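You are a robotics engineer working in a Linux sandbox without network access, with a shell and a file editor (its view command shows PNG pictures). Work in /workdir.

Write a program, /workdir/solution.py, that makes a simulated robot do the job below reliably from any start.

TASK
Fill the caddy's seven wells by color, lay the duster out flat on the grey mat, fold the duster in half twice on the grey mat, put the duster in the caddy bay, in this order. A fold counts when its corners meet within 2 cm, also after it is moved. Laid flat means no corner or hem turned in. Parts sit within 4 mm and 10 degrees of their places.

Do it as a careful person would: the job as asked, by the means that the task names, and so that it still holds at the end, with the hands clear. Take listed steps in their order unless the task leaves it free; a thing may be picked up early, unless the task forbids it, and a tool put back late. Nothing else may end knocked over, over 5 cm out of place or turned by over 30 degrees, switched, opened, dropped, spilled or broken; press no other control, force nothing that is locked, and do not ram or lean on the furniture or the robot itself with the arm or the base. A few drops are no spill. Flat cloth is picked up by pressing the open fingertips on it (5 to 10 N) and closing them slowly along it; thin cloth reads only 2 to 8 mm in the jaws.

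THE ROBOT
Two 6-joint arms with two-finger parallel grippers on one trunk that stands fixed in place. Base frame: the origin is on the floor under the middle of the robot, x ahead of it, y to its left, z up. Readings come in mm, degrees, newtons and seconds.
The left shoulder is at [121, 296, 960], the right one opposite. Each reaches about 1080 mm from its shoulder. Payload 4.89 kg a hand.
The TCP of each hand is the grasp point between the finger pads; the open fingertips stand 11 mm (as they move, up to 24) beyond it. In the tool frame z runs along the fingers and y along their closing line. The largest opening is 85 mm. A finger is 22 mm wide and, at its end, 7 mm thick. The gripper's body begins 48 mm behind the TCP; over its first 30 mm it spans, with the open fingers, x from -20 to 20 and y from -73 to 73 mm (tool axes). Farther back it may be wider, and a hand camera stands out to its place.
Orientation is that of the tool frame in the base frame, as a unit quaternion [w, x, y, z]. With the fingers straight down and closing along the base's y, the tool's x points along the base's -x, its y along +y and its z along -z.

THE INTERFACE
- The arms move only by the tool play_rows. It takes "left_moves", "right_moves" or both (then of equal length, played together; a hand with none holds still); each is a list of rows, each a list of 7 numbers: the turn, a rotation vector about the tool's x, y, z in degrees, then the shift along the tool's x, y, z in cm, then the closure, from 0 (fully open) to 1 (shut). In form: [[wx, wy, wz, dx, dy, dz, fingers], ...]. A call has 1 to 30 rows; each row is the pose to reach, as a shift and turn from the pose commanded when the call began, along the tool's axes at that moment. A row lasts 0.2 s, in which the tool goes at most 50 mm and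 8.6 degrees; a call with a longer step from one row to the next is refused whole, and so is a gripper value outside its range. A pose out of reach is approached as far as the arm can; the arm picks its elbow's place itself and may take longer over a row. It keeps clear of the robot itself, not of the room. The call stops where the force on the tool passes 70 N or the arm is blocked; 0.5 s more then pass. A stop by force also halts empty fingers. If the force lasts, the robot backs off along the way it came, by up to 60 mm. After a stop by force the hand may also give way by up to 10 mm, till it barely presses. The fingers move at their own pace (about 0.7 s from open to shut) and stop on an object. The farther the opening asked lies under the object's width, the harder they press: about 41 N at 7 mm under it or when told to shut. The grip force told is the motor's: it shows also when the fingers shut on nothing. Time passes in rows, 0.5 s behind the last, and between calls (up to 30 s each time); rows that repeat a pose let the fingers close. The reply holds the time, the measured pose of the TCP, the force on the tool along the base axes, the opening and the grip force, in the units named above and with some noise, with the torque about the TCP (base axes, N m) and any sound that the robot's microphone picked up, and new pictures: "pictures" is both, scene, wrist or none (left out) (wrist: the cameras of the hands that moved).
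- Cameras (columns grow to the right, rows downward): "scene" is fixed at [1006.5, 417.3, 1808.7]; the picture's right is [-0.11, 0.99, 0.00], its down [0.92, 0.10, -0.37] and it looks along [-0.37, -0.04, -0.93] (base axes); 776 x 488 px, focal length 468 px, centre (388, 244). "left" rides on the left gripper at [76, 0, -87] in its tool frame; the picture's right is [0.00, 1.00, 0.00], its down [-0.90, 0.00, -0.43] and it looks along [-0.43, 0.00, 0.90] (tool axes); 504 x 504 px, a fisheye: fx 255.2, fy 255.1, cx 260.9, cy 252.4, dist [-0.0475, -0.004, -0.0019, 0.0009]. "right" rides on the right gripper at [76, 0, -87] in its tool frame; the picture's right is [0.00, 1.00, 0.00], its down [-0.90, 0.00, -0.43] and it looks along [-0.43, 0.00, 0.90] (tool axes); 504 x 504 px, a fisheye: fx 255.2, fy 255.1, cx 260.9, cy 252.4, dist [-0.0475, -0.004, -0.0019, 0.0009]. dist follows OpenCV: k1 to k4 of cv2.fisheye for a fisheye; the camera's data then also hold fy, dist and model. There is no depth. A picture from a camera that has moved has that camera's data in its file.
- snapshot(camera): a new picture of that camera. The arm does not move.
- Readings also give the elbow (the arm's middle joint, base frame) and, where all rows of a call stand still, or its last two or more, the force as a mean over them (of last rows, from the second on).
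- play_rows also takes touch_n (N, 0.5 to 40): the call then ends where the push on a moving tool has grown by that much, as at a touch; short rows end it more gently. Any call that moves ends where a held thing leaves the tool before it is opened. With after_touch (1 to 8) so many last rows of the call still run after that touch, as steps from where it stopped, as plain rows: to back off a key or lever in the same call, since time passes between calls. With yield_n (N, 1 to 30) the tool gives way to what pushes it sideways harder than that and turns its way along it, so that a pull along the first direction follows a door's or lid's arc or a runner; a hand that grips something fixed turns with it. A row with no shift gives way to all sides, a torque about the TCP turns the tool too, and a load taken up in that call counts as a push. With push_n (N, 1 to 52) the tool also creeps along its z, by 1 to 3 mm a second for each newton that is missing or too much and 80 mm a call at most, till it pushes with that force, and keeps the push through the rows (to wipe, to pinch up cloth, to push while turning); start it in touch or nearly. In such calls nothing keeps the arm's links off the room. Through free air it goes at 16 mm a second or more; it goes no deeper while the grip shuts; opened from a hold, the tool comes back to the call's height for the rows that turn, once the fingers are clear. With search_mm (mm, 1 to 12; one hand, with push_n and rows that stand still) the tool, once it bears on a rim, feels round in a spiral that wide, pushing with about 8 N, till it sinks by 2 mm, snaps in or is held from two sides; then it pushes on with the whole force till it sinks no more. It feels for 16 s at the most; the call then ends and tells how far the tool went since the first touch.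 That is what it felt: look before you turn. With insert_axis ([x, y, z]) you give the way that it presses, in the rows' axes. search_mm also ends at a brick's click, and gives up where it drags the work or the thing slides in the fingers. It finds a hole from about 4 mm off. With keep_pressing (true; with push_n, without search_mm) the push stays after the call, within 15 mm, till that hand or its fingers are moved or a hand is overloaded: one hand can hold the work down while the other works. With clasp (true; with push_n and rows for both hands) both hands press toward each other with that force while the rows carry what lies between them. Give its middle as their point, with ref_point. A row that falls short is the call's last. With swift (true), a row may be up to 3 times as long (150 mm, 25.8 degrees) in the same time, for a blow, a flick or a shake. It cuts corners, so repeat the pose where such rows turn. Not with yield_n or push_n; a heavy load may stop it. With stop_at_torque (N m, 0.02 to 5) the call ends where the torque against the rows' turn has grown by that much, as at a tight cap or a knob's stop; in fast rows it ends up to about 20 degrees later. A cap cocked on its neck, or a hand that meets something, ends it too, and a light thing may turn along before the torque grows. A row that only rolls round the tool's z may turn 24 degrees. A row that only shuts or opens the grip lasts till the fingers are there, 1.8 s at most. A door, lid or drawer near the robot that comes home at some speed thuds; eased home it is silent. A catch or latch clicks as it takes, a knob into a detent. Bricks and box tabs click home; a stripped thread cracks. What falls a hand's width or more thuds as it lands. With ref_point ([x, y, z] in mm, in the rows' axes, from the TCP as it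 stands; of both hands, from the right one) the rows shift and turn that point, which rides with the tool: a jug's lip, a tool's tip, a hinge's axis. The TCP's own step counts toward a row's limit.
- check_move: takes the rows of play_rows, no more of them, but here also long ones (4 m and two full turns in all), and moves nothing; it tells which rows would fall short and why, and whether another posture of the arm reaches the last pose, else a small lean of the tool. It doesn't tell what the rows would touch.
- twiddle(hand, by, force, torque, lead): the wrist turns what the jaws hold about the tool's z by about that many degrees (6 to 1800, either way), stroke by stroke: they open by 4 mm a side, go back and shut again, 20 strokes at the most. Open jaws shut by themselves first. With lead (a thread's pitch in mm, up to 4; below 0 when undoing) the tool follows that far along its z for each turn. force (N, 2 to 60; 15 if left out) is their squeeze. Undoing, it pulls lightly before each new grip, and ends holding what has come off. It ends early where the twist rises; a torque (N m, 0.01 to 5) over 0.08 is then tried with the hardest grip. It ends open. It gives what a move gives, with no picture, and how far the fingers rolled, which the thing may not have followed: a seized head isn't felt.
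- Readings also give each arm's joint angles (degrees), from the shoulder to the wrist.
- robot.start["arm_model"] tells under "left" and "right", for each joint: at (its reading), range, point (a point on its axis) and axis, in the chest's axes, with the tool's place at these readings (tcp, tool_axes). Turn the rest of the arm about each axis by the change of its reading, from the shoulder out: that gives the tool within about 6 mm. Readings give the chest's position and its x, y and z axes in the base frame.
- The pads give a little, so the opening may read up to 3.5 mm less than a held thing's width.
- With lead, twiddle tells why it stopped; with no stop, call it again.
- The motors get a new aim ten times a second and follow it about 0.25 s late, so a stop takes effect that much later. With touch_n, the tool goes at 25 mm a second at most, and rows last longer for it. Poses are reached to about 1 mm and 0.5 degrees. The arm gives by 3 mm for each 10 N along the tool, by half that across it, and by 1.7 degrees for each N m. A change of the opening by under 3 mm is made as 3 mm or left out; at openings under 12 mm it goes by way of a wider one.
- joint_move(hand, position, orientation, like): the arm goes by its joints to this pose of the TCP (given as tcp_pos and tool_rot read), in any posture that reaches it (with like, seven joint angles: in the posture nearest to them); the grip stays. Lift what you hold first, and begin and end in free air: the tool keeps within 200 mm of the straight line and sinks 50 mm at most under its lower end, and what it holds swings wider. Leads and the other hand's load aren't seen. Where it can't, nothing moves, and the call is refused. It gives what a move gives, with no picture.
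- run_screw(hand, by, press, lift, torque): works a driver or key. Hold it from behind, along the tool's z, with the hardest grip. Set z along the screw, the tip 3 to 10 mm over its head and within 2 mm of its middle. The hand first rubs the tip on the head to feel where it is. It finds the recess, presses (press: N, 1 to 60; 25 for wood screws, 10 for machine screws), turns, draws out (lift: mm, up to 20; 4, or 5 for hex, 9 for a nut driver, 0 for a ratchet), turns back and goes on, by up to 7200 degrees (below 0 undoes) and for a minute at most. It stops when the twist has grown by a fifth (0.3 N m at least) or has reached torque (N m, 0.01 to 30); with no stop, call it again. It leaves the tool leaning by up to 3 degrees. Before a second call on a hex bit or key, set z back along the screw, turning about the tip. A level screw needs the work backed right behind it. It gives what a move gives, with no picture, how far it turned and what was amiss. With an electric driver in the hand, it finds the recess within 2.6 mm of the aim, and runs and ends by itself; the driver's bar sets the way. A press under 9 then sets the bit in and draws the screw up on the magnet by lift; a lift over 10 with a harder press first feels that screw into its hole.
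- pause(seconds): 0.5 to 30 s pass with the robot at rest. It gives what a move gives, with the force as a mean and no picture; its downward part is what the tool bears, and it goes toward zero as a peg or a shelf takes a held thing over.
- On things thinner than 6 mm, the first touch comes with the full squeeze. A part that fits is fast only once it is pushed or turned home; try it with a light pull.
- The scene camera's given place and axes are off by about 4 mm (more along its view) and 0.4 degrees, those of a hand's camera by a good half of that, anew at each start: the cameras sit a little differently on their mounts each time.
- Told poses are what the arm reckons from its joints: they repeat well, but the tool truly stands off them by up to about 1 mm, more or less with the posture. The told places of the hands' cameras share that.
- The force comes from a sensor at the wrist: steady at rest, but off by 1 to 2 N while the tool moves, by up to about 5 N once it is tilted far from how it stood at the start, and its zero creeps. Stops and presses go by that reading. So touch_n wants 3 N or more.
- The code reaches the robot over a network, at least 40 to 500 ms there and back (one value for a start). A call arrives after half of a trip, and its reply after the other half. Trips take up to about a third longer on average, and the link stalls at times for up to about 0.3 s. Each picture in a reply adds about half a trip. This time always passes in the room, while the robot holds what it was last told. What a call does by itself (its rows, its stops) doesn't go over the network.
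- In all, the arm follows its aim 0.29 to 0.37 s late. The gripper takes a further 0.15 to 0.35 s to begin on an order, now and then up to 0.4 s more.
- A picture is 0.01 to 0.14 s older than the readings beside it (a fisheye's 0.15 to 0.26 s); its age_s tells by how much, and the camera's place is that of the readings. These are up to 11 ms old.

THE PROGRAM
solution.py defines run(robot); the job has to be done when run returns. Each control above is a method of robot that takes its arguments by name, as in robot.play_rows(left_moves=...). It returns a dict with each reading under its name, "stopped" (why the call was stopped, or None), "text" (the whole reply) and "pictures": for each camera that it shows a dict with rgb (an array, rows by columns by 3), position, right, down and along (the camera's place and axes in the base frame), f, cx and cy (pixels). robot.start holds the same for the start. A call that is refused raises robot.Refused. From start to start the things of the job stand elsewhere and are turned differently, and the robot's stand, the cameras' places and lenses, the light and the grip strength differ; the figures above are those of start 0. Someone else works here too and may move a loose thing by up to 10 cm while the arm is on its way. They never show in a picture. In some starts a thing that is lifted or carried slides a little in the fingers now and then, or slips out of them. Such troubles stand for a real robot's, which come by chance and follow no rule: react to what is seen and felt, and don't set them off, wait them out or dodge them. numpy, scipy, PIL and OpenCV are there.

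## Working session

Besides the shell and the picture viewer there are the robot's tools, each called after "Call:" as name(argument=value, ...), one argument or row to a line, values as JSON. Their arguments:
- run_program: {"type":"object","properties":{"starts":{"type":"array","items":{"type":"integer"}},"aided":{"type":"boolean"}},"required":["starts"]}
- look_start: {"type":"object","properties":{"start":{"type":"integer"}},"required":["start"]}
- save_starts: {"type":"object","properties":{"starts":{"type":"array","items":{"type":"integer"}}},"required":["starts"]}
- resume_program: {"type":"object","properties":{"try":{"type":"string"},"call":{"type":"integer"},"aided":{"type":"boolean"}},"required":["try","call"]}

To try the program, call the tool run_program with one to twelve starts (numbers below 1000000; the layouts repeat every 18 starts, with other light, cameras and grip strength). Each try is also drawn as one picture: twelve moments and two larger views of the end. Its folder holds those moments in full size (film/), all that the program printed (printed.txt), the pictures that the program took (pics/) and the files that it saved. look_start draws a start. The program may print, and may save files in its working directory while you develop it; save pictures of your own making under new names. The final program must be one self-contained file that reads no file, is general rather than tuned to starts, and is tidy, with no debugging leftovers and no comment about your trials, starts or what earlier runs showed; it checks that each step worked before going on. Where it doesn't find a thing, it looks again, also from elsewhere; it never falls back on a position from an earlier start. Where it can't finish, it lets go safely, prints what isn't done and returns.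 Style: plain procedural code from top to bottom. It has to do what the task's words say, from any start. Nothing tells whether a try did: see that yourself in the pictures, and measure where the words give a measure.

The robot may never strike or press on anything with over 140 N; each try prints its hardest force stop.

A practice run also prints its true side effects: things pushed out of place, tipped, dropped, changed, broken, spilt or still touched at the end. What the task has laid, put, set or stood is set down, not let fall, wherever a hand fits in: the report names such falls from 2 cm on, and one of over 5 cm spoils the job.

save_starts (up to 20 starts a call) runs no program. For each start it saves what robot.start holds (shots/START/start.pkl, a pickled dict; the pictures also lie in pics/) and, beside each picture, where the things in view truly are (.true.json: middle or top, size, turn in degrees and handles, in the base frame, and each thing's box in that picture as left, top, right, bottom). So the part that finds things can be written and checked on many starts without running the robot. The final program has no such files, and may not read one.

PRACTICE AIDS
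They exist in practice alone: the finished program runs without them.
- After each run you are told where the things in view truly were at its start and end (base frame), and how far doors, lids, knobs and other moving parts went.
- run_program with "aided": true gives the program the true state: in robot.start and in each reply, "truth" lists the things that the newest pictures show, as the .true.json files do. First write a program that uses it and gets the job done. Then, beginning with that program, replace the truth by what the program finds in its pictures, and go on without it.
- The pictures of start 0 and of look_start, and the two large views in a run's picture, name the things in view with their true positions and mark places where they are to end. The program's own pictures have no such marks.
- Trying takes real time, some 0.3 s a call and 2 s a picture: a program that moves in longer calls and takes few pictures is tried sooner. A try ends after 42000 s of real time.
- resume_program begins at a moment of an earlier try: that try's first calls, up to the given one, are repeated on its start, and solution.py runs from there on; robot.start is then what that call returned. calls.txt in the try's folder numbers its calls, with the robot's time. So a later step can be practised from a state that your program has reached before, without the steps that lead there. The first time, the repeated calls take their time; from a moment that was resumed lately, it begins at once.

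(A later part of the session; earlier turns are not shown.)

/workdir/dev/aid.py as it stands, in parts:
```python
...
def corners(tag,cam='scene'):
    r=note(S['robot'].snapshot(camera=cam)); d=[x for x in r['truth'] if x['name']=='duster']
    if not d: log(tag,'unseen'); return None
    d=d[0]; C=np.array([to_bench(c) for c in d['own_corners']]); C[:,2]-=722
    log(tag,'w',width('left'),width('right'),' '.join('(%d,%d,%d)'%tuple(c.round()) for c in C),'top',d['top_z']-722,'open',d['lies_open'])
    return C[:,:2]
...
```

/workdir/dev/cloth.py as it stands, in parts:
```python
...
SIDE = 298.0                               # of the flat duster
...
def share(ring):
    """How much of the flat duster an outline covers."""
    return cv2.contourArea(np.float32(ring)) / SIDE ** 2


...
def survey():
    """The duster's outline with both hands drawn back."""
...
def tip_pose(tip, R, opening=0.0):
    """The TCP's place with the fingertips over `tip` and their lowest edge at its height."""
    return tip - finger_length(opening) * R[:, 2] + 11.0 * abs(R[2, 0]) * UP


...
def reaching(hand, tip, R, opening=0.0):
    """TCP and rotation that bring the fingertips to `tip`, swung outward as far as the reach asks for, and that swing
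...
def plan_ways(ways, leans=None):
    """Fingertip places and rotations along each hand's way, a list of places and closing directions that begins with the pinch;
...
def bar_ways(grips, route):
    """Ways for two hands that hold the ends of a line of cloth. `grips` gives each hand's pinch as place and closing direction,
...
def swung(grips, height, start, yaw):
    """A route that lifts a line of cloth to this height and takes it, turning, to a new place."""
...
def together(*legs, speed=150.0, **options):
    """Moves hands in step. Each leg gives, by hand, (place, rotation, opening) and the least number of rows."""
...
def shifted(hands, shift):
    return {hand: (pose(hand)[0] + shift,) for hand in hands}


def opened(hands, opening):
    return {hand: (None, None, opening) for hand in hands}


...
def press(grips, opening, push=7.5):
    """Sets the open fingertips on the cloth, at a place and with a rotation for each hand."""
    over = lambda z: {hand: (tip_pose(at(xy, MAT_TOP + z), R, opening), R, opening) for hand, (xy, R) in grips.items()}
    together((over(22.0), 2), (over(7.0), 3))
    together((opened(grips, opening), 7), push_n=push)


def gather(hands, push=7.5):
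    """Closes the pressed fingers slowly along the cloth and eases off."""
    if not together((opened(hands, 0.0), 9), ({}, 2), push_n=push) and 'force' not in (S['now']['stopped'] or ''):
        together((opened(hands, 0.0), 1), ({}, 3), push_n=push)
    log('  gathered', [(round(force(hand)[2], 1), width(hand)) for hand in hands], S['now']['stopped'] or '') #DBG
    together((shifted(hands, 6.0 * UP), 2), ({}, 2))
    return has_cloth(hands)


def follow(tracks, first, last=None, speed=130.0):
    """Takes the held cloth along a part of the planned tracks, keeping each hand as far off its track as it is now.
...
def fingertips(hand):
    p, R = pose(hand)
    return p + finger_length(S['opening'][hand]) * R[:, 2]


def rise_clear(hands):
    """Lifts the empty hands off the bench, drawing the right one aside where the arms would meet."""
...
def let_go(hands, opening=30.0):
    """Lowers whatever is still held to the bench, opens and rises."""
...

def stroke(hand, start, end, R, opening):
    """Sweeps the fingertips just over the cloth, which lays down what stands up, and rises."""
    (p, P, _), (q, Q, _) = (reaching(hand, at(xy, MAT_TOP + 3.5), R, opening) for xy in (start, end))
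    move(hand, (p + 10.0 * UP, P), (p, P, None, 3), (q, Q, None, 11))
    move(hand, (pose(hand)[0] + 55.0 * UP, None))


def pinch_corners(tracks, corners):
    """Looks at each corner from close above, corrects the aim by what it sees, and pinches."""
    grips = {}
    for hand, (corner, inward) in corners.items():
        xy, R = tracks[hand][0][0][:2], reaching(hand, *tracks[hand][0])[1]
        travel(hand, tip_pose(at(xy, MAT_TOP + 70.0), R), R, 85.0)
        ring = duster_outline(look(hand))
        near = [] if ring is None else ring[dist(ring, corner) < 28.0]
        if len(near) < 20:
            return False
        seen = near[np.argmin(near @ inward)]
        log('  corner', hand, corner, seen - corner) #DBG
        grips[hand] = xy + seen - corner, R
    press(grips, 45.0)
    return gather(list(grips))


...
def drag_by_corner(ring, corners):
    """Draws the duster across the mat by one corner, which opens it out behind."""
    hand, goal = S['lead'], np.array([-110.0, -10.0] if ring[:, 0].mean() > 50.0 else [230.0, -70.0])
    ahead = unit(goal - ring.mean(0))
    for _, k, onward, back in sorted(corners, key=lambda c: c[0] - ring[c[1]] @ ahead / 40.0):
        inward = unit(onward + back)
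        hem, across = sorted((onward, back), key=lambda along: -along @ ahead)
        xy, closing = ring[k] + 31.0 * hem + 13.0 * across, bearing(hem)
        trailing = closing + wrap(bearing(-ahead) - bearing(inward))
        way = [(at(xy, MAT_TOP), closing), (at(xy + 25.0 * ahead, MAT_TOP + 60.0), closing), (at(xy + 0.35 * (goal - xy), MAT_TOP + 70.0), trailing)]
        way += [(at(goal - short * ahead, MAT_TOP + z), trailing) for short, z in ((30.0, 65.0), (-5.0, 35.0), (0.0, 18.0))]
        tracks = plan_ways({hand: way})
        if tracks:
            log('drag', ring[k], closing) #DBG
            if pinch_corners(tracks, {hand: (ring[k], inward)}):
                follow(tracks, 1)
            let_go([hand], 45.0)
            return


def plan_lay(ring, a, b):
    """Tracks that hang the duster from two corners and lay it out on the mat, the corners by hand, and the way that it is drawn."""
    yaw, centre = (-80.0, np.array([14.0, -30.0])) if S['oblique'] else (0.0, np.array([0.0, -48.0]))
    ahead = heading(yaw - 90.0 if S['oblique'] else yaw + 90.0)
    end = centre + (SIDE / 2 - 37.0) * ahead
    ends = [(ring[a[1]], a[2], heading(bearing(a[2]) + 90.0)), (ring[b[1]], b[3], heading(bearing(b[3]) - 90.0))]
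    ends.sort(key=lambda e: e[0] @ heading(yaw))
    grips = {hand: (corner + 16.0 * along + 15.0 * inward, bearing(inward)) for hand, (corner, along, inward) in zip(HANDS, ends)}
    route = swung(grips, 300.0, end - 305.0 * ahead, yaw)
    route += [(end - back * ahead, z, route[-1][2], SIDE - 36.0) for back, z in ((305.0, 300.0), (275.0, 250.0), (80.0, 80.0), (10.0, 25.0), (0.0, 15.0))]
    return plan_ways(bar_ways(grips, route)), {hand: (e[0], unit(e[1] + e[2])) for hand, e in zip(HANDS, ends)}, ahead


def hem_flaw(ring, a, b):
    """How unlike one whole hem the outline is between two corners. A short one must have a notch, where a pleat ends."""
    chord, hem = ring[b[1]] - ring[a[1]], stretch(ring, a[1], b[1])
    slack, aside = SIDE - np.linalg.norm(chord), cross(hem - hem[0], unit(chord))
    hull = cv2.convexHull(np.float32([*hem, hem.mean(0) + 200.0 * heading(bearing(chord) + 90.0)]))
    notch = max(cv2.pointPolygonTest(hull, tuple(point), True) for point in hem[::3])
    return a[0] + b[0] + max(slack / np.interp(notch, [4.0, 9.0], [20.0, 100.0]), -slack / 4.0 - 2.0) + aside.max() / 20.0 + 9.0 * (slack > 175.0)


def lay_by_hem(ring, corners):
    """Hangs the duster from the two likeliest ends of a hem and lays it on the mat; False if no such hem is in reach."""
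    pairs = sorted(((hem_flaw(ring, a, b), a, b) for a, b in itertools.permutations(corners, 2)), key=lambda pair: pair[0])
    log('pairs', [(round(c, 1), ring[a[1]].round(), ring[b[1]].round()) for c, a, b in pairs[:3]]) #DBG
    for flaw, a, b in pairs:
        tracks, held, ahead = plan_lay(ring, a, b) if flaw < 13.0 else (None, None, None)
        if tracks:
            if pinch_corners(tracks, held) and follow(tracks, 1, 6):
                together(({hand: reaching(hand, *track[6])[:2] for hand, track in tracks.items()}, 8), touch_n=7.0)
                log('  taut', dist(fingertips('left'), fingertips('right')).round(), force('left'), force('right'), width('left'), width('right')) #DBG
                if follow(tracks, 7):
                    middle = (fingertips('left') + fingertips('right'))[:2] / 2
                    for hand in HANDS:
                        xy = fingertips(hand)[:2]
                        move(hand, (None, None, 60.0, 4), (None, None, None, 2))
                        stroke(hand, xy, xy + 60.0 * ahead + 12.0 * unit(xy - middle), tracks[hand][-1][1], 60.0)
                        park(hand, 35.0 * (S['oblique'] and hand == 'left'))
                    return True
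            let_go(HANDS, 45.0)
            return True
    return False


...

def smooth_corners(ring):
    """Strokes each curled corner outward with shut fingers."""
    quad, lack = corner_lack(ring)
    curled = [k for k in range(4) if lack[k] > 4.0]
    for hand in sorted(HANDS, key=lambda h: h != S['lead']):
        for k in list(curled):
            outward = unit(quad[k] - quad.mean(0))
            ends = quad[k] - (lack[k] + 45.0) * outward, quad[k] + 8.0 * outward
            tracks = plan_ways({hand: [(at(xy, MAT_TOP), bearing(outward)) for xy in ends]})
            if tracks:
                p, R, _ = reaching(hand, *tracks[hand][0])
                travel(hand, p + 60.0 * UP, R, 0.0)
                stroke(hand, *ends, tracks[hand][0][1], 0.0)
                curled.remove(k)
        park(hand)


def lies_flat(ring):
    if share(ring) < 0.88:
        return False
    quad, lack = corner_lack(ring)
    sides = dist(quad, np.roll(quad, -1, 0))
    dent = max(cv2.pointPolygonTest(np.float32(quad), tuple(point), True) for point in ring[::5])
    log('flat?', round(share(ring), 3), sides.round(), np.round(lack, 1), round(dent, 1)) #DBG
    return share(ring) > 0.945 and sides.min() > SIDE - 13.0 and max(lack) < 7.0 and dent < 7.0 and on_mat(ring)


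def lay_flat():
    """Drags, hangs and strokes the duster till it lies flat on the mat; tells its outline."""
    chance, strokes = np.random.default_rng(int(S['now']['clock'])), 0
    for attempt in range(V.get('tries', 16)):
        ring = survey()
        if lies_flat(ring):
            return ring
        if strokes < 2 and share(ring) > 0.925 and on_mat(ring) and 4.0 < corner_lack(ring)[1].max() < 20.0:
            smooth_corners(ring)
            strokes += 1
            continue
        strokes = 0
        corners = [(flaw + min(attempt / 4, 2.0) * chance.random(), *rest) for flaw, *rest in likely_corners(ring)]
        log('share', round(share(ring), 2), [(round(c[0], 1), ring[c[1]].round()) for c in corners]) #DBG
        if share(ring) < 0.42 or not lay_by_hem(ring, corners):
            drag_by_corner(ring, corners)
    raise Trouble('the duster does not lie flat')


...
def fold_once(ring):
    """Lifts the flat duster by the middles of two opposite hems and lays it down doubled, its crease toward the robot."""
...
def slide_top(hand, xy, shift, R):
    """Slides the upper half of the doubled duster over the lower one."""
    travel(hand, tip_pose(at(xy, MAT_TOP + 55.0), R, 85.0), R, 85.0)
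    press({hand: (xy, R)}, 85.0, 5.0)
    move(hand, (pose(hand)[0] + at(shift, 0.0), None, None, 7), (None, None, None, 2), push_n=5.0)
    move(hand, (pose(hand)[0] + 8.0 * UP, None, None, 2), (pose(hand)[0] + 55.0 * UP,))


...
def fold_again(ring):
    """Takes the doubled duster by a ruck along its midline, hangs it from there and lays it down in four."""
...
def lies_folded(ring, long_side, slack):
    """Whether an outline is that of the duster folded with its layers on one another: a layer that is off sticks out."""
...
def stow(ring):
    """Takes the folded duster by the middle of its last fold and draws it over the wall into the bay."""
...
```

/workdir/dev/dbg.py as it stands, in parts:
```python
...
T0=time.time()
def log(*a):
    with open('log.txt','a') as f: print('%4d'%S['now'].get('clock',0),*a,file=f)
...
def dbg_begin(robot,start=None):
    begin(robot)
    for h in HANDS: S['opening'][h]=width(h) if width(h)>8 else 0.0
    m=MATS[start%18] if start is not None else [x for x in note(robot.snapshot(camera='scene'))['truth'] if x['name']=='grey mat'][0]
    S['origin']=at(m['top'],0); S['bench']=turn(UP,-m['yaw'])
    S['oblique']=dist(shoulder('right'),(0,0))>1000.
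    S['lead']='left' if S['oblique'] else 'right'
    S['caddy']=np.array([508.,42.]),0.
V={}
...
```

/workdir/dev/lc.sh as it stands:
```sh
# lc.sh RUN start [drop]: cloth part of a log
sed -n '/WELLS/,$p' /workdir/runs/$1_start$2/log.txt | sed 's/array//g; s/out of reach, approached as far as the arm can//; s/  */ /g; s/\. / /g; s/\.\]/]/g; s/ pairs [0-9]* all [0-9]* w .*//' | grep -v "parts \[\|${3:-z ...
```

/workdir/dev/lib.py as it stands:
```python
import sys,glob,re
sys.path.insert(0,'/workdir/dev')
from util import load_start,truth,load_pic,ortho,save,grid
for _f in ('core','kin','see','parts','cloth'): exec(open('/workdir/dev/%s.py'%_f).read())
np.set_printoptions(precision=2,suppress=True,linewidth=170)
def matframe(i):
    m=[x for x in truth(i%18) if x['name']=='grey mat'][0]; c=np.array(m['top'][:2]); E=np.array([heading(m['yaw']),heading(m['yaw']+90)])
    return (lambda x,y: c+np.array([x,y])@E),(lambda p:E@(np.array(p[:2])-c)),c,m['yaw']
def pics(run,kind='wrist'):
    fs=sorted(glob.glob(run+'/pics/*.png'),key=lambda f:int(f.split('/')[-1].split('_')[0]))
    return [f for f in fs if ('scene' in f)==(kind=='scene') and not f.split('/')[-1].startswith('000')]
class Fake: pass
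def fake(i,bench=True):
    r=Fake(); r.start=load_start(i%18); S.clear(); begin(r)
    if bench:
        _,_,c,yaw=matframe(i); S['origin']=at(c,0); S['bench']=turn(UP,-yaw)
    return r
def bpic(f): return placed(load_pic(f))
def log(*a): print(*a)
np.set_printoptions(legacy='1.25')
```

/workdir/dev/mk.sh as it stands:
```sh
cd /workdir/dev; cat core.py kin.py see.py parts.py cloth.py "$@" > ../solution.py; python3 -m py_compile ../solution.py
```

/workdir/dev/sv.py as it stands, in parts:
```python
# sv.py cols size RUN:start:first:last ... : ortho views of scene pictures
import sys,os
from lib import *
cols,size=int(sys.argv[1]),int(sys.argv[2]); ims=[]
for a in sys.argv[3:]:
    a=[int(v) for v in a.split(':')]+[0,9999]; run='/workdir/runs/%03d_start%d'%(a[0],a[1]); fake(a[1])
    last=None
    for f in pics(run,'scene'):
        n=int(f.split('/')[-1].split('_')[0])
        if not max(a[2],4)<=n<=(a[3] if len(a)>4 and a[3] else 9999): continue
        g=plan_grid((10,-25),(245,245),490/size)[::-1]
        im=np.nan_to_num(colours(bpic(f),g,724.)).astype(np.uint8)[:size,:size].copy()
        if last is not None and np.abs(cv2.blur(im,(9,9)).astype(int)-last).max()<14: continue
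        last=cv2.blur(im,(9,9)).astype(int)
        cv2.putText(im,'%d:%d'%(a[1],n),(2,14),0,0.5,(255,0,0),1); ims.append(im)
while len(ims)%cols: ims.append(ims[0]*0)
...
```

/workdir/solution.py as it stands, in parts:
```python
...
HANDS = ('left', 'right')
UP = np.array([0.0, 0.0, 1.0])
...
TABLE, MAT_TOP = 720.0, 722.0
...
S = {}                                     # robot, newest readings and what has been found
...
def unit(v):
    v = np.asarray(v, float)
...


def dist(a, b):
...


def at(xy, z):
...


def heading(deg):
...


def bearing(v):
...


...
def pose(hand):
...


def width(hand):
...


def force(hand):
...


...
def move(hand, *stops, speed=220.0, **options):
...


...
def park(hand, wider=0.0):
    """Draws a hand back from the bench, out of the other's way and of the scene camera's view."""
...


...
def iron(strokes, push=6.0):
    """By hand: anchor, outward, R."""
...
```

```bash
cd /workdir/dev; for s in 57 63 59 75 81 77 93 99 95; do echo == $s; sh lc.sh 102 $s 'ironed \[\|gathered\|drag \[\|END\|WELLS' | sed 's/TRUE //; s/taut \([0-9]*\).*\] /taut \1 /' | awk '/^ *[0-9]+ (let go|ironed)/{print $1,$2,$(NF-3),$(NF-2),$(NF-1),$NF; next} {print}' | tail -n +2; done; python3 sv.py 6 300 102:57:10 102:63:10 102:59:10 102:75:10 102:81:10 102:77:10 102:93:10 102:99:10 102:95:10
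```

```text
== 57
 39 survey (1,-233,-1) (212,-109,1) (59,131,1) (-126,-11,1) top 37.0 open 0.76
 39 pair 2.3 [ 206 -107] [ 54 130] [ 0 -1] False
 39 pair 3.2 [ -1 -229] [ 206 -107] [0 1] True
 73 taut 260 1.9 1.9
80 let top 15.0 open 0.94
93 ironed top 15.0 open 0.95
 104 survey (-139,98,10) (144,104,9) (175,-176,5) (-120,-196,1) top 15.0 open 0.95
 104 flat? 0.936 [255 300 303 296] [1.7 1.9 6.6 4 ] 4.7
 104 pair 1.3 [-121 -194] [ 170 -172] [0 1] True
 140 taut 262 1.9 1.9
147 let top 15.0 open 0.97
159 ironed top 9.0 open 1.0
 171 survey (-160,-188,1) (137,-198,1) (145,96,1) (-146,106,7) top 9.0 open 1.0
 171 flat? 0.978 [294 292 295 298] [3.9 1.6 1.3 3 ] 2.4
== 63
 34 survey (41,-180,1) (183,-72,1) (37,38,1) (-128,-10,1) top 53.0 open 0.54
 34 pair 3.2 [ 39 -181] [179 -75] [0 1] True
 68 taut 260 2.0 1.6
75 let top 25.0 open 0.9
87 ironed top 14.0 open 0.99
 98 survey (-134,96,14) (143,113,11) (168,-174,13) (-124,-190,1) top 14.0 open 0.99
 98 flat? 0.965 [293 290 293 297] [10.4 6.2 7.3 4.7] 6.5
 98 pair 3.2 [-127 -192] [ 161 -175] [0 1] True
 129 taut 262 2.0 1.6
137 let top 18.0 open 0.89
148 ironed top 15.0 open 0.97
 160 survey (-147,-185,1) (141,-173,1) (138,119,1) (-134,107,5) top 15.0 open 0.97
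 160 flat? 0.942 [293 288 279 299] [8.6 3.5 1.4 5.2] 5.2
== 59
 44 survey (-60,-238,-1) (214,-154,0) (124,117,1) (-135,-5,6) top 27.0 open 0.9
 44 pair 2.4 [ 213 -150] [126 118] [-1 -0] True
 68 SHORT stopped in row 4 (right hand): the held thing left the tool; the comma []
 82 survey (-44,-245,-1) (232,-146,-1) (125,118,1) (-131,9,5) top 23.0 open 0.94
 82 flat? 0.914 [288 290 278 291] [ 7.5 12.9 12.5 2.2] 17.3
 82 pair 2.6 [ -39 -237] [ 231 -141] [-1 -0] False
 82 pair 4.8 [ 231 -141] [123 118] [-1 -0] True
 121 survey (-18,-248,-1) (246,-141,0) (122,123,1) (-129,24,1) top 12.0 open 0.95
 121 flat? 0.93 [282 294 285 295] [ 1.8 7.2 15.1 5.3] 12.1
== 75
 42 survey (-1,-232,-1) (209,-116,1) (65,131,1) (-125,-7,2) top 36.0 open 0.76
 42 pair 2.5 [ 203 -120] [ 60 124] [ 0 -1] True
 76 taut 262 2.0 2.0
83 let top 13.0 open 0.89
96 ironed top 16.0 open 0.97
110 ironed top 10.0 open 0.98
 121 survey (152,93,5) (146,-202,1) (-141,-203,9) (-145,92,1) top 10.0 open 0.98
 121 flat? 0.978 [290 297 298 292] [3.9 2.5 6.2 2.3] 3.6
 121 pair 1.4 [145 87] [-148 86] [ 0 -1] True
 160 taut 262 2.0 2.4
167 let top 9.0 open 0.92
180 ironed top 14.0 open 1.0
194 ironed top 10.0 open 1.0
 205 survey (143,-205,1) (146,90,1) (-150,93,1) (-145,-201,10) top 10.0 open 1.0
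 205 flat? 0.982 [290 300 299 291] [3 3.8 3.9 0.2] 3.0
== 81
 36 survey (38,-173,1) (173,-58,1) (24,40,1) (-142,1,1) top 51.0 open 0.54
 36 pair 4.4 [ 36 -179] [170 -67] [0 1] True
 69 taut 255 1.6 2.0
76 let top 26.0 open 0.89
87 ironed top 12.0 open 0.99
98 ironed top 45.0 open 1.0
 109 survey (-142,110,7) (147,124,7) (162,-170,11) (-130,-184,1) top 11.0 open 1.0
 109 flat? 0.983 [297 296 294 296] [5.2 4.8 0.7 3.9] 2.8
 109 pair 1.7 [147 113] [-142 102] [ 0 -1] True
 140 taut 260 2.0 2.0
147 let top 21.0 open 0.8
159 ironed top 20.0 open 0.92
170 ironed top 19.0 open 0.93
 180 survey (-146,-204,5) (124,-213,7) (150,83,1) (-136,71,1) top 19.0 open 0.93
 180 flat? 0.918 [282 279 298 285] [ 9.5 7 15.1 2.4] 12.7
== 77
 39 survey (1,-233,-1) (214,-156,0) (129,117,1) (-127,-10,1) top 39.0 open 0.8
 39 pair 2.4 [ 5 -218] [ 212 -147] [-1 -0] True
 69 SHORT ['d : row 1 (row 1: the arm would meet the other arm; short by 4.0 mm and 1.0 degrees)']
 69 LOST [2.0, 2.0]
 75 taut 260 2.0 2.0
82 let top 23.0 open 0.89
94 ironed top 14.0 open 0.99
106 ironed top 10.0 open 0.99
 119 survey (-105,-199,7) (-162,81,4) (127,145,3) (182,-145,1) top 10.0 open 0.99
 119 flat? 0.967 [295 296 290 290] [4.3 3.4 3.3 0.8] 2.3
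 119 pair 1.7 [ 182 -136] [128 150] [-1 -0] True
 153 taut 261 2.0 2.0
160 let top 17.0 open 0.88
173 ironed top 14.0 open 0.96
186 ironed top 13.0 open 0.96
 199 survey (159,-161,1) (124,131,6) (-168,84,5) (-120,-187,1) top 13.0 open 0.96
 199 flat? 0.94 [299 294 287 278] [14.8 7.1 1.2 7.1] 10.5
== 93
 35 survey (31,-184,1) (208,-104,1) (54,137,1) (-133,-5,2) top 38.0 open 0.75
 35 pair 2.8 [ 205 -109] [ 55 130] [ 0 -1] False
 35 pair 4.8 [ 55 130] [-138 -11] [ 0 -1] False
 35 pair 5.9 [ 17 -210] [ 205 -109] [0 1] True
 69 taut 222 2.4 1.9
77 let top 24.0 open 0.88
89 ironed top 22.0 open 0.88
100 ironed top 40.0 open 0.87
 113 survey (-123,127,21) (127,120,1) (144,-144,2) (-135,-111,31) top 31.0 open 0.86
 113 pair 2.6 [130 114] [-128 132] [ 0 -1] True
 144 taut 241 2.9 1.9
151 let top 30.0 open 0.89
164 ironed top 15.0 open 0.97
176 ironed top 15.0 open 0.97
 186 survey (-133,-212,1) (127,-227,-1) (165,47,1) (-131,72,1) top 15.0 open 0.97
 186 flat? 0.941 [286 299 290 284] [7.9 5.1 6.9 6.9] 5.7
== 99
 37 survey (36,-199,1) (203,-153,-1) (154,60,7) (-121,-16,1) top 41.0 open 0.62
 37 pair 2.6 [ 40 -189] [ 202 -146] [0 1] True
 73 taut 261 2.1 1.0
80 let top 12.0 open 1.0
92 ironed top 9.0 open 1.0
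105 ironed top 8.0 open 1.0
 117 survey (-140,98,8) (148,104,3) (157,-194,6) (-141,-196,5) top 8.0 open 1.0
 117 flat? 0.985 [297 293 292 299] [4.7 3.2 1.9 3.7] 3.0
 117 pair 1.4 [-137 -189] [ 157 -185] [0 1] True
 149 taut 262 1.8 2.1
156 let top 15.0 open 0.98
168 ironed top 12.0 open 0.99
180 ironed top 11.0 open 0.98
 191 survey (-137,-215,1) (157,-201,1) (143,95,7) (-144,83,1) top 11.0 open 0.98
 191 flat? 0.974 [289 293 293 299] [6.9 2 1.1 2.9] 4.5
== 95
 42 survey (3,-225,0) (218,-151,0) (160,76,1) (-122,-2,1) top 38.0 open 0.73
 42 pair 2.2 [ -1 -222] [ 211 -153] [-1 -0] False
 42 pair 4.0 [ 211 -153] [155 73] [-1 -0] True
 69 SHORT stopped in row 4 (right hand): the held thing left the tool; the comma []
 82 survey (2,-224,0) (221,-153,0) (171,68,1) (-91,16,1) top 37.0 open 0.73
 82 pair 2.5 [ -2 -222] [ 214 -154] [-1 -0] False
 82 pair 5.3 [ 214 -154] [160 74] [-1 -0] True
 125 survey (1,-223,1) (235,-141,0) (170,66,1) (-79,20,1) top 36.0 open 0.74
30
```

View /workdir/my/a.png

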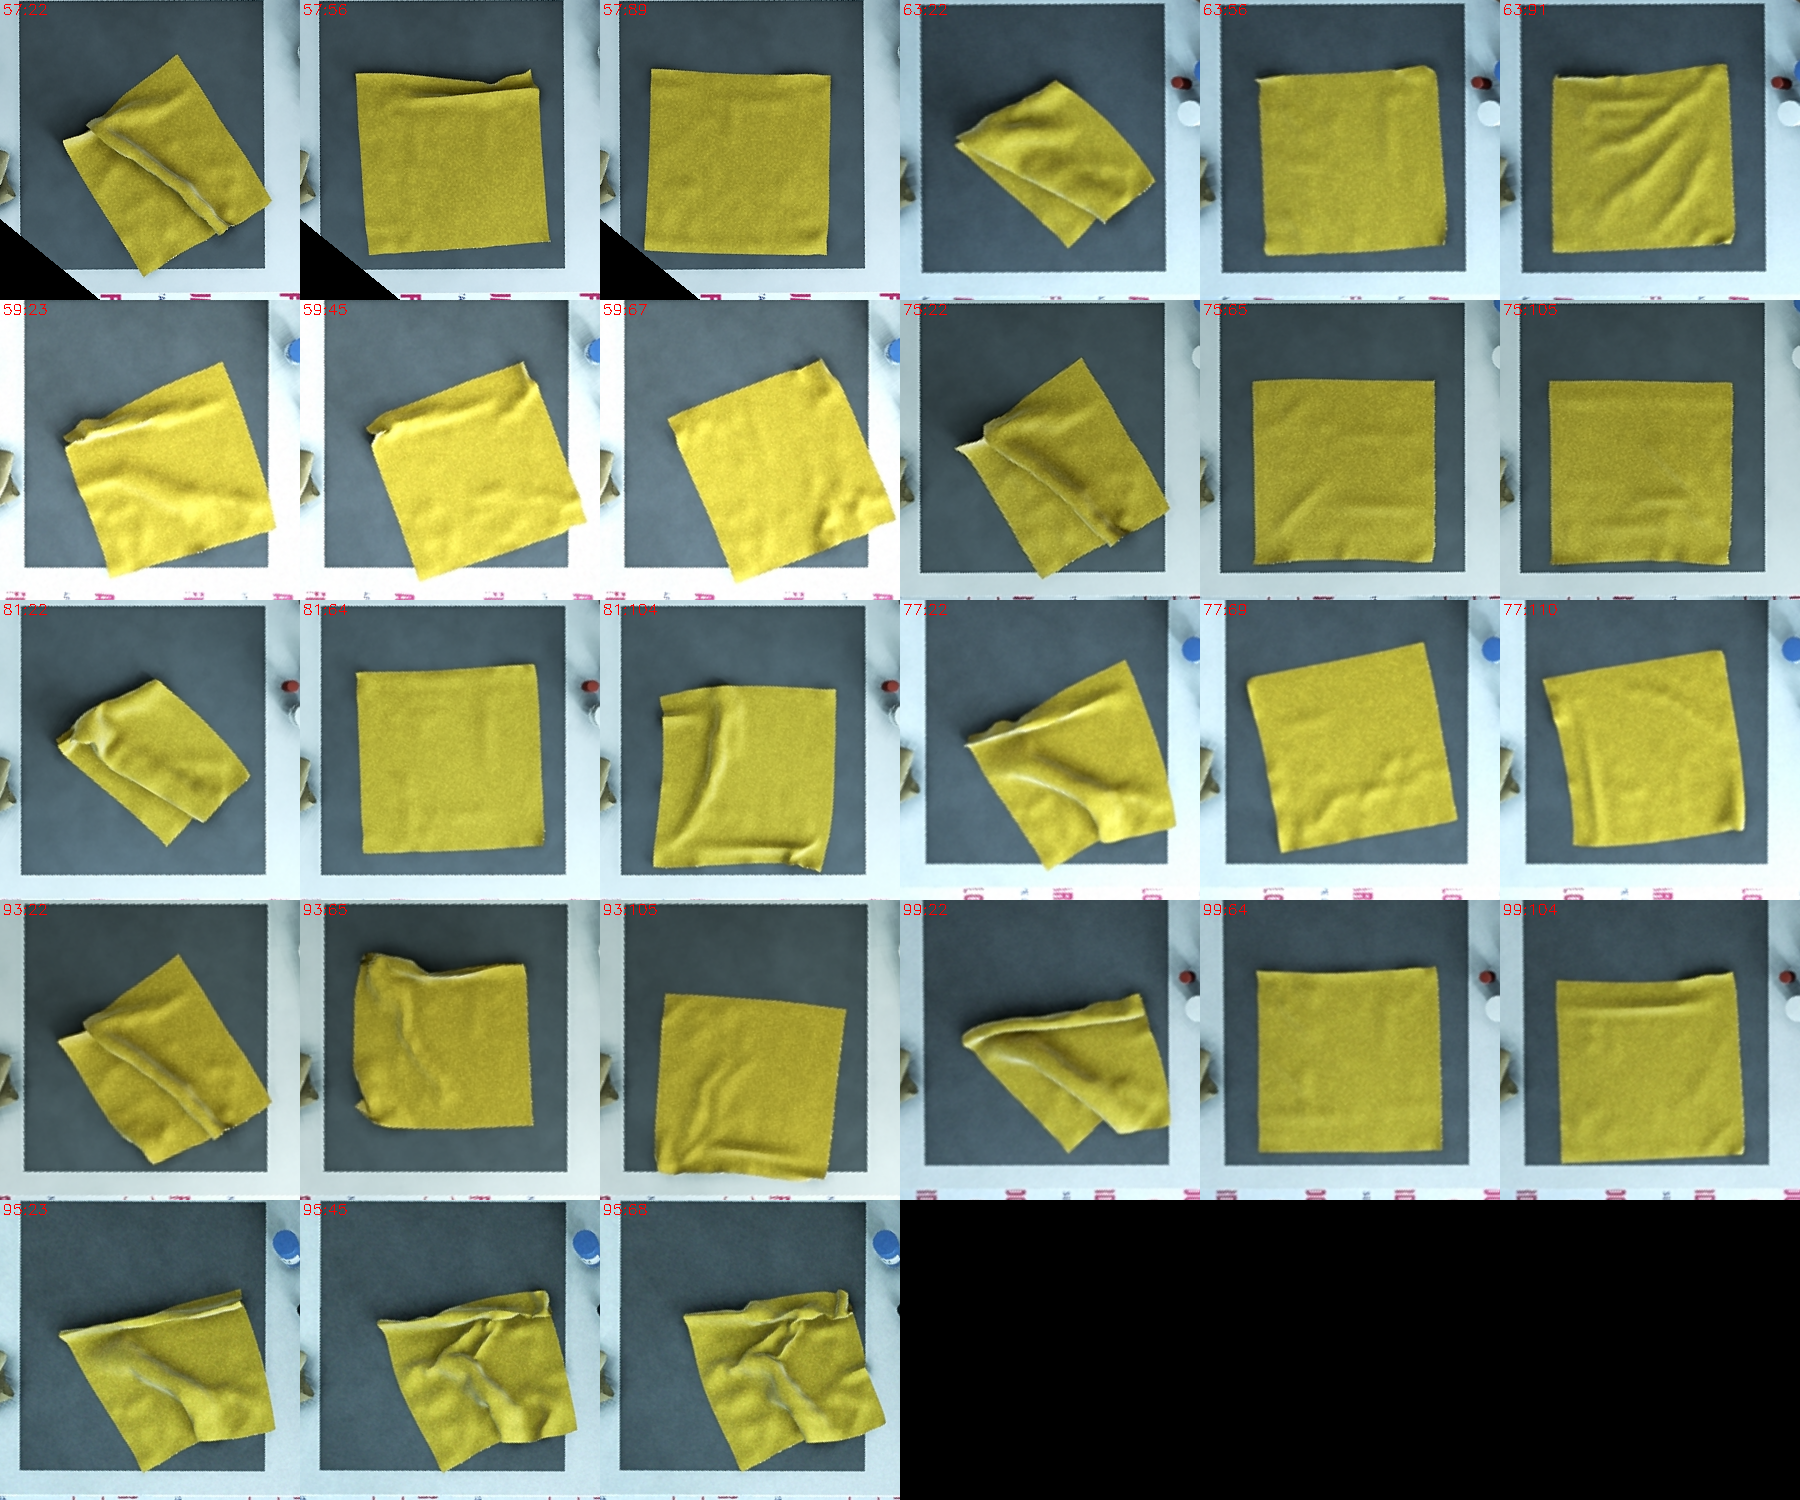

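```bash
cd /workdir/dev; for s in 38 44 47 37 42; do echo == $s; sed -n '/fold 1/,$p' ../runs/096_start$s/log.txt | sed 's/array//g; s/out of reach, approached as far as the arm can//; s/  */ /g; s/\. / /g; s/\.\]/]/g' | head -22 | cut -c1-150; done
```

```text
== 38
 631 fold 1 [ -1.91 113.85] [ 44.73 -171.15]
 631 TRUE flat (-100,-202,9) (189,-152,1) (141,137,3) (-148,85,10) top 15.0 open 0.97 pairs 293 all 416 w 0.0 60.1
 631 plan 0.0 None
 654 gathered [(6.1, 3.9), (7.6, 2.3)] 
 679 TRUE survey (172,-83,5) (166,-69,1) (-124,-24,4) (-120,-30,1) top 16.0 open 0.51 pairs 15 all 301 w 29.9 29.6
 679 folded? 0.49 [-6.2 0.1 -0.2 3.8] [2.7 9.3 3.9 3 ] 5.2
 699 close [138.1 293.8 142.8 289.6]
 699 ruck [ 0.35 -190.31] [ 24 -51.86]
 713 slid span01 13 span32 9 [-293 52 -4] [-279 44 4] w 85.3 29.6
 724 gathered [(60.9, 1.6)] 
 731 rucked span01 45 span32 9 [-286 54 -4] [-248 24 10] w 50.4 29.6
 743 back span01 40 span32 6 [-286 54 -4] [-260 33 4] w 85.3 29.6
 767 close [140.6 287.1 142.9 290.7]
 767 fold 2 [ 0.08 -190.22] [ 26.8 -51 ]
 767 plan 0.0 {'right': 20.0, 'left': -12.0}
 778 taken span01 45 span32 6 [-286 54 -4] [-255 31 4] w 2.1 60.1
 794 TRUE survey (172,-83,5) (137,-54,1) (-118,-24,5) (-114,-28,1) top 20.0 open 0.5 pairs 45 all 295 w 29.9 29.9
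 794 TRUE survey (172,-83,5) (137,-54,1) (-118,-24,5) (-114,-28,1) top 20.0 open 0.5 pairs 45 all 295 w 29.9 29.9
 794 share 0.49 [(0.9, ([ 147., -197])), (3.4, ([171., -79])), (0.7, ([-119., -21])), (0.5, ([-144., -158]))]
 794 pairs [(2.1, ([-144., -158]), ([ 147., -197])), (5.2, ([171., -79]), ([-119., -21])), (8.8, ([ 147., -197]), ([-144., -158]))]
 801 corner left [-118.98 -20.95] [-1.94 -4.7 ]
 806 corner right [171.29 -79.34] [ 1.39 -1.52]
== 44
 407 fold 1 [-14.05 120.36] [ 42.3 -162.37]
 407 TRUE flat (-95,-200,13) (185,-140,1) (128,143,1) (-153,77,3) top 15.0 open 0.97 pairs 288 all 409 w 0.0 59.6
 407 plan 0.0 None
 431 gathered [(6.0, 5.2), (8.3, 2.1)] 
 456 TRUE survey (174,-82,1) (169,-72,1) (-118,-28,1) (-112,-40,8) top 16.0 open 0.5 pairs 15 all 297 w 30.0 30.0
 456 folded? 0.483 [-2.7 -0.6 -8.1 0.9] [ 1.7 10 10.9 1.9] 6.9
 475 close [138.9 292.1 141.2 286.8]
 475 ruck [ -1.96 -187.98] [ 23.56 -50.26]
 490 slid span01 15 span32 8 [-284 37 2] [-278 45 -1] w 85.3 30.0
 501 gathered [(1.2, 2.1)] 
 508 rucked span01 17 span32 12 [-249 28 8] [-244 22 -1] w 50.0 30.0
 519 back span01 10 span32 19 [-249 32 9] [-261 26 0] w 84.8 30.0
 542 close [139.8 264.6 139.7 281.8]
 542 fold 2 [ -1.13 -185.58] [ 15.88 -47.1 ]
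 542 plan 0.0 {'right': 20.0, 'left': -12.0}
 554 taken span01 25 span32 19 [-244 31 10] [-244 21 -1] w 9.7 59.6
 565 taken span01 13 span32 10 [-237 33 8] [-234 32 0] w 9.2 2.3
 579 TRUE survey (140,-67,1) (128,-60,2) (-105,-29,2) (-96,-34,9) top 30.0 open 0.43 pairs 14 all 248 w 30.0 30.0
 579 TRUE survey (140,-67,1) (128,-60,2) (-105,-29,2) (-96,-34,9) top 30.0 open 0.43 pairs 14 all 248 w 30.0 30.0
 579 share 0.41 [(1.1, ([ 122., -202])), (1.6, ([147., -69])), (2.0, ([-95., -36])), (1.2, ([-117., -170]))]
 579 drag [146.74 -69.42] -97.21088111024217
 586 corner left [146.74 -69.42] [-9.2 -0.24]
== 47
 387 fold 1 [ -0.19 113.35] [ 46.13 -168.57]
 387 TRUE flat (-102,-200,1) (189,-157,1) (141,130,1) (-146,79,12) top 15.0 open 0.96 pairs 291 all 409 w 0.0 59.9
 387 plan 0.0 None
 409 gathered [(8.1, 3.2), (7.5, 1.9)] 
 431 TRUE survey (172,-80,8) (172,-69,2) (-120,-26,1) (-117,-29,1) top 15.0 open 0.51 pairs 12 all 296 w 30.5 30.0
 431 folded? 0.499 [-2.4 2.2 -0.9 5 ] [ 2.9 11.1 6.1 2.3] 7.0
 448 close [136.2 294.3 144.4 289.4]
 448 ruck [ 4.35 -191.49] [ 27.21 -53.08]
 461 slid span01 10 span32 15 [-288 51 -7] [-281 44 0] w 85.3 30.0
 473 gathered [(1.3, 1.6)] 
 479 rucked span01 35 span32 13 [-288 51 -7] [-243 33 0] w 49.7 30.0
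 489 back span01 29 span32 16 [-288 51 -7] [-257 44 -1] w 85.3 30.0
 511 close [132.9 286.2 143.8 286.2]
 511 fold 2 [ 4.88 -186.62] [ 31.2 -50.8]
 511 plan 0.0 {'right': 20.0, 'left': -12.0}
 523 taken span01 34 span32 16 [-288 52 -8] [-252 41 -1] w 1.9 60.8
 537 TRUE survey (172,-81,8) (147,-57,2) (-106,-17,1) (-117,-29,1) top 21.0 open 0.49 pairs 34 all 293 w 29.7 29.7
 537 TRUE survey (172,-81,8) (147,-57,2) (-106,-17,1) (-117,-29,1) top 21.0 open 0.49 pairs 34 all 293 w 29.7 29.7
 537 share 0.48 [(1.1, ([ 151., -206])), (2.8, ([176., -89])), (2.0, ([-101., -24])), (0.6, ([-136., -164]))]
 537 pairs [(2.3, ([-136., -164]), ([ 151., -206])), (6.2, ([176., -89]), ([-101., -24])), (9.3, ([ 151., -206]), ([-136., -164]))]
 543 corner left [-101.11 -24.32] [-7.56 4.81]
 550 corner right [175.54 -88.74] [-9.68 5.8 ]
== 37
 287 fold 1 [-159.85 -37.67] [126.94 -49.4 ]
 287 TRUE flat (-158,107,9) (133,94,14) (127,-195,5) (-161,-181,13) top 15.0 open 0.98 pairs 289 all 415 w 60.0 0.0
 287 plan 0.0 None
 313 gathered [(6.5, 3.1), (7.0, 1.9)] 
 334 TRUE survey (-126,-27,3) (163,-77,15) (170,-77,1) (-121,-30,3) top 16.0 open 0.5 pairs 15 all 300 w 30.0 30.0
 334 folded? 0.495 [-1.5 2.6 -5.2 5.8] [ 2.4 10 9.6 0.6] 9.0
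 347 close [144.5 294.6 146.8 284.3]
 347 ruck [ -0.81 -188.37] [ 22.51 -44.68]
 358 slid span01 282 span32 294 [ 2 17 -12] [ 14 16 -14] w 30.0 85.2
 372 gathered [(8.4, 4.3)] 
 379 rucked span01 248 span32 254 [ 4 16 -13] [ 10 17 -14] w 30.0 49.9
 388 back span01 269 span32 254 [12 -1 -9] [ -2 8 -14] w 30.0 84.7
 404 close [144.6 266.4 148 282.8]
 404 fold 2 [ -0.64 -184.23] [ 20.37 -39.69]
 404 plan 0.0 {'left': 26.0, 'right': -14.0}
 420 taken span01 225 span32 229 [-3 -9 -4] [ 3 5 -15] w 60.5 4.3
 425 taken span01 214 span32 210 [ 5 -1 1] [ 2 4 -14] w 11.5 4.1
 429 TRUE hanging (-98,-56,50) (-56,-47,45) (-80,-33,43) (-74,-55,44) top 186.0 open 0.08 pairs 27 all 43 w 11.3 4.1
 445 TRUE survey (22,-49,8) (30,-37,1) (23,-35,6) (22,-53,4) top 20.0 open 0.26 pairs 8 all 18 w 30.5 30.0
 445 folded? 0.261 [ 0.2 1 4.3 14.1] [10.2 4 6.4 8.6] 7.2
 445 TRUE survey (22,-49,8) (30,-37,1) (23,-35,6) (22,-53,4) top 20.0 open 0.26 pairs 8 all 18 w 30.5 30.0
 445 share 0.26 [(2.0, ([ 158., -191])), (0.9, ([171., -44])), (0.5, ([ 30., -37])), (1.5, ([ 29., -195]))]
== 42
 789 fold 1 [-147.02 -55.58] [143.05 -55.52]
 789 TRUE flat (-147,93,9) (149,88,13) (148,-200,3) (-145,-203,2) top 14.0 open 0.98 pairs 296 all 415 w 60.4 0.0
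 789 plan 0.0 None
 808 gathered [(7.9, 2.1), (7.4, 2.1)] 
 830 TRUE survey (-128,-28,10) (166,-73,17) (168,-70,4) (-124,-29,3) top 17.0 open 0.51 pairs 13 all 298 w 30.0 30.0
 830 folded? 0.473 [-13.3 2 -4 -2.1] [5.9 1.6 6.8 0.6] 5.6
 844 close [142.9 290.9 148 289.9]
 844 ruck [ 0.2 -193.43] [ 20.53 -49.41]
 855 slid span01 289 span32 295 [ 0 16 -6] [ 7 21 -10] w 30.0 85.1
 870 gathered [(7.8, 3.6)] 
 876 rucked span01 255 span32 253 [ 4 14 -2] [ 3 22 -10] w 30.0 50.0
 887 back span01 269 span32 253 [ 8 -2 -3] [-7 8 -7] w 30.0 84.7
 903 close [146.2 263.6 146.4 286.5]
 903 fold 2 [ 0.53 -187.75] [ 24.58 -43.91]
 903 plan 0.0 {'left': 20.0, 'right': -12.0}
 916 taken span01 214 span32 224 [ -9 -10 -4] [ 3 4 -13] w 60.0 4.0
 927 taken span01 206 span32 204 [ 2 -3 -1] [ 1 6 -7] w 4.0 4.0
 930 TRUE hanging (-94,-37,55) (-51,-46,47) (-70,-38,44) (-83,-41,47) top 192.0 open 0.06 pairs 20 all 44 w 3.6 4.0
 948 TRUE survey (32,-32,10) (28,-39,1) (27,-37,2) (28,-39,5) top 16.0 open 0.26 pairs 9 all 12 w 29.6 30.0
 948 folded? 0.258 [-2.2 2.8 4.3 7.1] [5.2 4.2 8.4 4.7] 4.3
 955 sight_caddy 0.49 [495.12 45.1 ] 0.0
 975 close [141.5 149.4 154.3 146.9]
```

```bash
cd /workdir/runs/096_start47; ls; awk '$2>446 && $2<492' calls.txt | cut -c1-160; cd /workdir/dev; python3 - <<'EOF'
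import glob,json
for s,(a,b) in {'47':(446,492)}.items():
    ns=[int(l.split()[0]) for l in open('/workdir/runs/096_start%s/calls.txt'%s) if l[0].isdigit() and a<float(l.split()[1])<b]
    print(ns[0],ns[-1])
EOF
ls ../runs/096_start47/pics | grep png | tr '\n' ' ' | cut -c1-1500
```

```text
calls.txt
film
film.png
log.txt
pics
printed.txt
solution.py
209 447.9 s play_rows
210 448.8 s play_rows
211 453.2 s play_rows
212 455.8 s play_rows
213 457.9 s play_rows
214 460.4 s play_rows
215 461.9 s play_rows
216 462.1 s snapshot
217 463.4 s play_rows
218 465.1 s play_rows
219 467.9 s play_rows
220 473.4 s play_rows
221 474.9 s play_rows
222 476.7 s play_rows
223 479.6 s play_rows
224 479.7 s snapshot
225 481.1 s play_rows
226 482.8 s play_rows
227 484.9 s play_rows
228 487.4 s play_rows
229 489.0 s play_rows
230 489.1 s snapshot
209 230
000_left.png 000_right.png 000_scene.png 005_left.png 008_left.png 012_left.png 015_left.png 019_left.png 027_left.png 036_left.png 045_left.png 054_left.png 062_left.png 072_left.png 080_left.png 089_left.png 098_left.png 106_left.png 115_left.png 123_left.png 131_left.png 139_left.png 140_scene.png 142_scene.png 145_left.png 157_scene.png 160_left.png 164_right.png 184_scene.png 187_left.png 190_right.png 210_scene.png 215_scene.png 220_scene.png 223_left.png 240_scene.png 244_left.png 253_left.png 261_left.png 268_left.png 273_left.png 280_left.png 288_scene.png 289_scene.png 292_left.png 295_right.png 314_scene.png 317_left.png 320_right.png 339_scene.png 342_left.png 345_right.png 363_scene.png 366_left.png 369_right.png 387_scene.png 390_left.png 393_right.png 411_scene.png 414_left.png 417_right.png 436_scene.png 444_scene.png 449_scene.png 452_left.png 455_right.png 473_scene.png 476_left.png 479_right.png 498_scene.png 506_scene.png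 509_left.png 524_scene.png 528_left.png 536_left.png 544_left.png 550_left.png 556_left.png 562_left.png 569_scene.png 
```

```bash
cd /workdir/dev; python3 - <<'EOF'
import re
s=open('cloth.py').read()
# stroke -> iron
a=s.index('def stroke(hand'); b=s.index('def pinch_corners')
s=s[:a]+'''def iron(strokes):
    """Holds the cloth down with one fingertip while the other slides outward over it, turning out what is turned in.
    `strokes` gives, by hand, the place that is held, the outward direction and the tool's rotation."""
    spread = lambda opening, z: {hand: (tip_pose(at(held + opening / 2 * outward, z[hand]), R, opening), R, opening) for hand, (held, outward, R) in strokes.items()}
    together((spread(14.0, dict.fromkeys(strokes, MAT_TOP + 35.0)), 2))
    press({hand: (held + 7.0 * outward, R) for hand, (held, outward, R) in strokes.items()}, 14.0, 6.0)
    level = {hand: fingertips(hand)[2] - 11.0 * abs(R[2, 0]) for hand, (_, _, R) in strokes.items()}
    together(*[(spread(opening, level), 1) for opening in np.linspace(18.0, 85.0, 17)], ({}, 2), push_n=6.0)
    log('  ironed', [(force(h).round().tolist(), width(h)) for h in strokes], S['now']['stopped'] or '') #DBG
    together((shifted(strokes, 8.0 * UP), 2), (shifted(strokes, 40.0 * UP), 1))


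'''+s[b:]
s=s.replace('def pinch_corners(tracks, corners):','def pinch_corners(tracks, corners, opening):').replace('    press(grips, 45.0)\n    return gather(list(grips))','    press(grips, opening)\n    return gather(list(grips))')
s=s.replace('pinch_corners(tracks, {hand: (ring[k], inward)})','pinch_corners(tracks, {hand: (ring[k], inward)}, 45.0)')
a=s.index('def plan_lay('); b=s.index('def hem_flaw')
s=s[:a]+'''def plan_lay(ring, a, b):
    """Tracks that hang the duster from two corners and lay it out on the mat, the corners by hand, and the way that it is drawn.
    It is drawn over itself, so that the held hem comes to lie on top, where it can be ironed out."""
    yaw, centre = (-80.0, np.array([14.0, -30.0])) if S['oblique'] else (0.0, np.array([0.0, -42.0]))
    ends = [(ring[a[1]], a[2], heading(bearing(a[2]) + 90.0)), (ring[b[1]], b[3], heading(bearing(b[3]) - 90.0))]
    order = 1 if (ends[1][0] - ends[0][0]) @ heading(yaw) > 0.0 else -1
    ends, ahead = ends[::order], heading(yaw + 90.0 * order)
    end = centre + (SIDE / 2 - 55.0) * ahead
    grips = {hand: (corner + 16.0 * along + 30.0 * inward, bearing(inward)) for hand, (corner, along, inward) in zip(HANDS, ends)}
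    held = {hand: (corner, unit(along + inward)) for hand, (corner, along, inward) in zip(HANDS, ends)}
    for run_up in (270.0, 240.0, 210.0):
        route = swung(grips, 290.0, end - run_up * ahead, yaw)
        stops = (run_up, 290.0), (run_up - 25.0, 240.0), (80.0, 80.0), (10.0, 25.0), (0.0, 12.0)
        tracks = plan_ways(bar_ways(grips, route + [(end - back * ahead, z, route[-1][2], SIDE - 36.0) for back, z in stops]))
        if tracks:
            break
    return tracks, held, ahead


def lay_hem_down(tracks, ahead):
    """Lets the held hem go, tips it forward and irons it out at both corners."""
    ends = {hand: fingertips(hand)[:2] for hand in HANDS}
    together(({hand: (pose(hand)[0] + at(18.0 * ahead, -5.0), None, 40.0) for hand in HANDS}, 5),
             (shifted(HANDS, at(28.0 * ahead, -5.0)), 3), (shifted(HANDS, at(28.0 * ahead, 35.0)), 2))
    rotation = {hand: reaching(hand, at(ends[hand] + 20.0 * ahead, MAT_TOP), tracks[hand][-1][1])[1] for hand in HANDS}
    for back in (55.0, 25.0):
        iron({hand: (ends[hand] - back * ahead, ahead, rotation[hand]) for hand in HANDS})
    rise_clear(HANDS)
    for hand in HANDS:
        park(hand, 35.0 * (S['oblique'] and hand == 'left'))


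'''+s[b:]
a=s.index('            if pinch_corners(tracks, held)'); b=s.index('            let_go(HANDS, 45.0)\n            return True')
s=s[:a]+'''            log('lay', round(flaw, 1), ring[a[1]].round(), ring[b[1]].round(), ahead.round()) #DBG
            if pinch_corners(tracks, held, 40.0) and follow(tracks, 1, 6):
                together(({hand: reaching(hand, *track[6])[:2] for hand, track in tracks.items()}, 8), touch_n=7.0)
                log('  taut', dist(fingertips('left'), fingertips('right')).round(), width('left'), width('right')) #DBG
                if follow(tracks, 7):
                    lay_hem_down(tracks, ahead)
                    return True
'''+s[b:]
s=s.replace("    log('pairs', [(round(c, 1), ring[a[1]].round(), ring[b[1]].round()) for c, a, b in pairs[:3]]) #DBG\n","")
a=s.index('def smooth_corners'); b=s.index('def lies_flat')
s=s[:a]+s[b:]
a=s.index("    chance, strokes = "); b=s.index("        corners = [(flaw")
s=s[:a]+'''    chance = np.random.default_rng(int(S['now']['clock']))
    for attempt in range(V.get('tries', 12)):
        ring = survey()
        if lies_flat(ring):
            return ring
'''+s[b:]
s=s.replace("        log('share', round(share(ring), 2), [(round(c[0], 1), ring[c[1]].round()) for c in corners]) #DBG\n","")
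s=s.replace('"""Drags, hangs and strokes the duster','"""Drags, hangs and irons the duster')
s=s.replace('''    if not together((opened(hands, 0.0), 9), ({}, 2), push_n=push) and 'force' not in (S['now']['stopped'] or ''):
''','''    if not together((opened(hands, 0.0), 9), ({}, 2), push_n=push) and 'force' not in (S['now']['stopped'] or ''):
        log('  GATHER CUT', S['now']['text'][:400].replace('\\n', ' '), [S['now'][h + '_joint angles'] for h in hands]) #DBG
''')
s=s.replace('''    move(hand, (pose(hand)[0] + at(shift, 0.0), None, None, 7), (None, None, None, 2), push_n=5.0)
''','''    log('  slide from', force(hand), (fingertips(hand) - MAT_TOP * UP).round(1), pose(hand)[1][2], S['now']['stopped'], S['now'][hand + '_joint angles']) #DBG
    move(hand, (pose(hand)[0] + at(shift, 0.0), None, None, 7), (None, None, None, 2), push_n=5.0)
    log('  slide to', force(hand), (fingertips(hand) - MAT_TOP * UP).round(1), pose(hand)[1][2], S['now']['stopped']) #DBG
''')
open('cloth.py','w').write(s)
EOF
cat > e3.py <<'EOF'

def run(robot):
    dbg_begin(robot)
    log('WELLS')
    try:
        fold_once(lay_flat())
        ring = survey()
        if lies_folded(ring, SIDE, 17.0):
            fold_again(ring)
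            ring = survey()
            if lies_folded(ring, SIDE / 2, 17.0):
                stow(ring)
                survey()
    except Trouble as t: log('TROUBLE',t)
    log('END',time.time()-T0)
EOF
sh mk.sh dbg.py e3.py; grep -n "def stroke\|stroke(" ../solution.py
```

```text
(no output)
```

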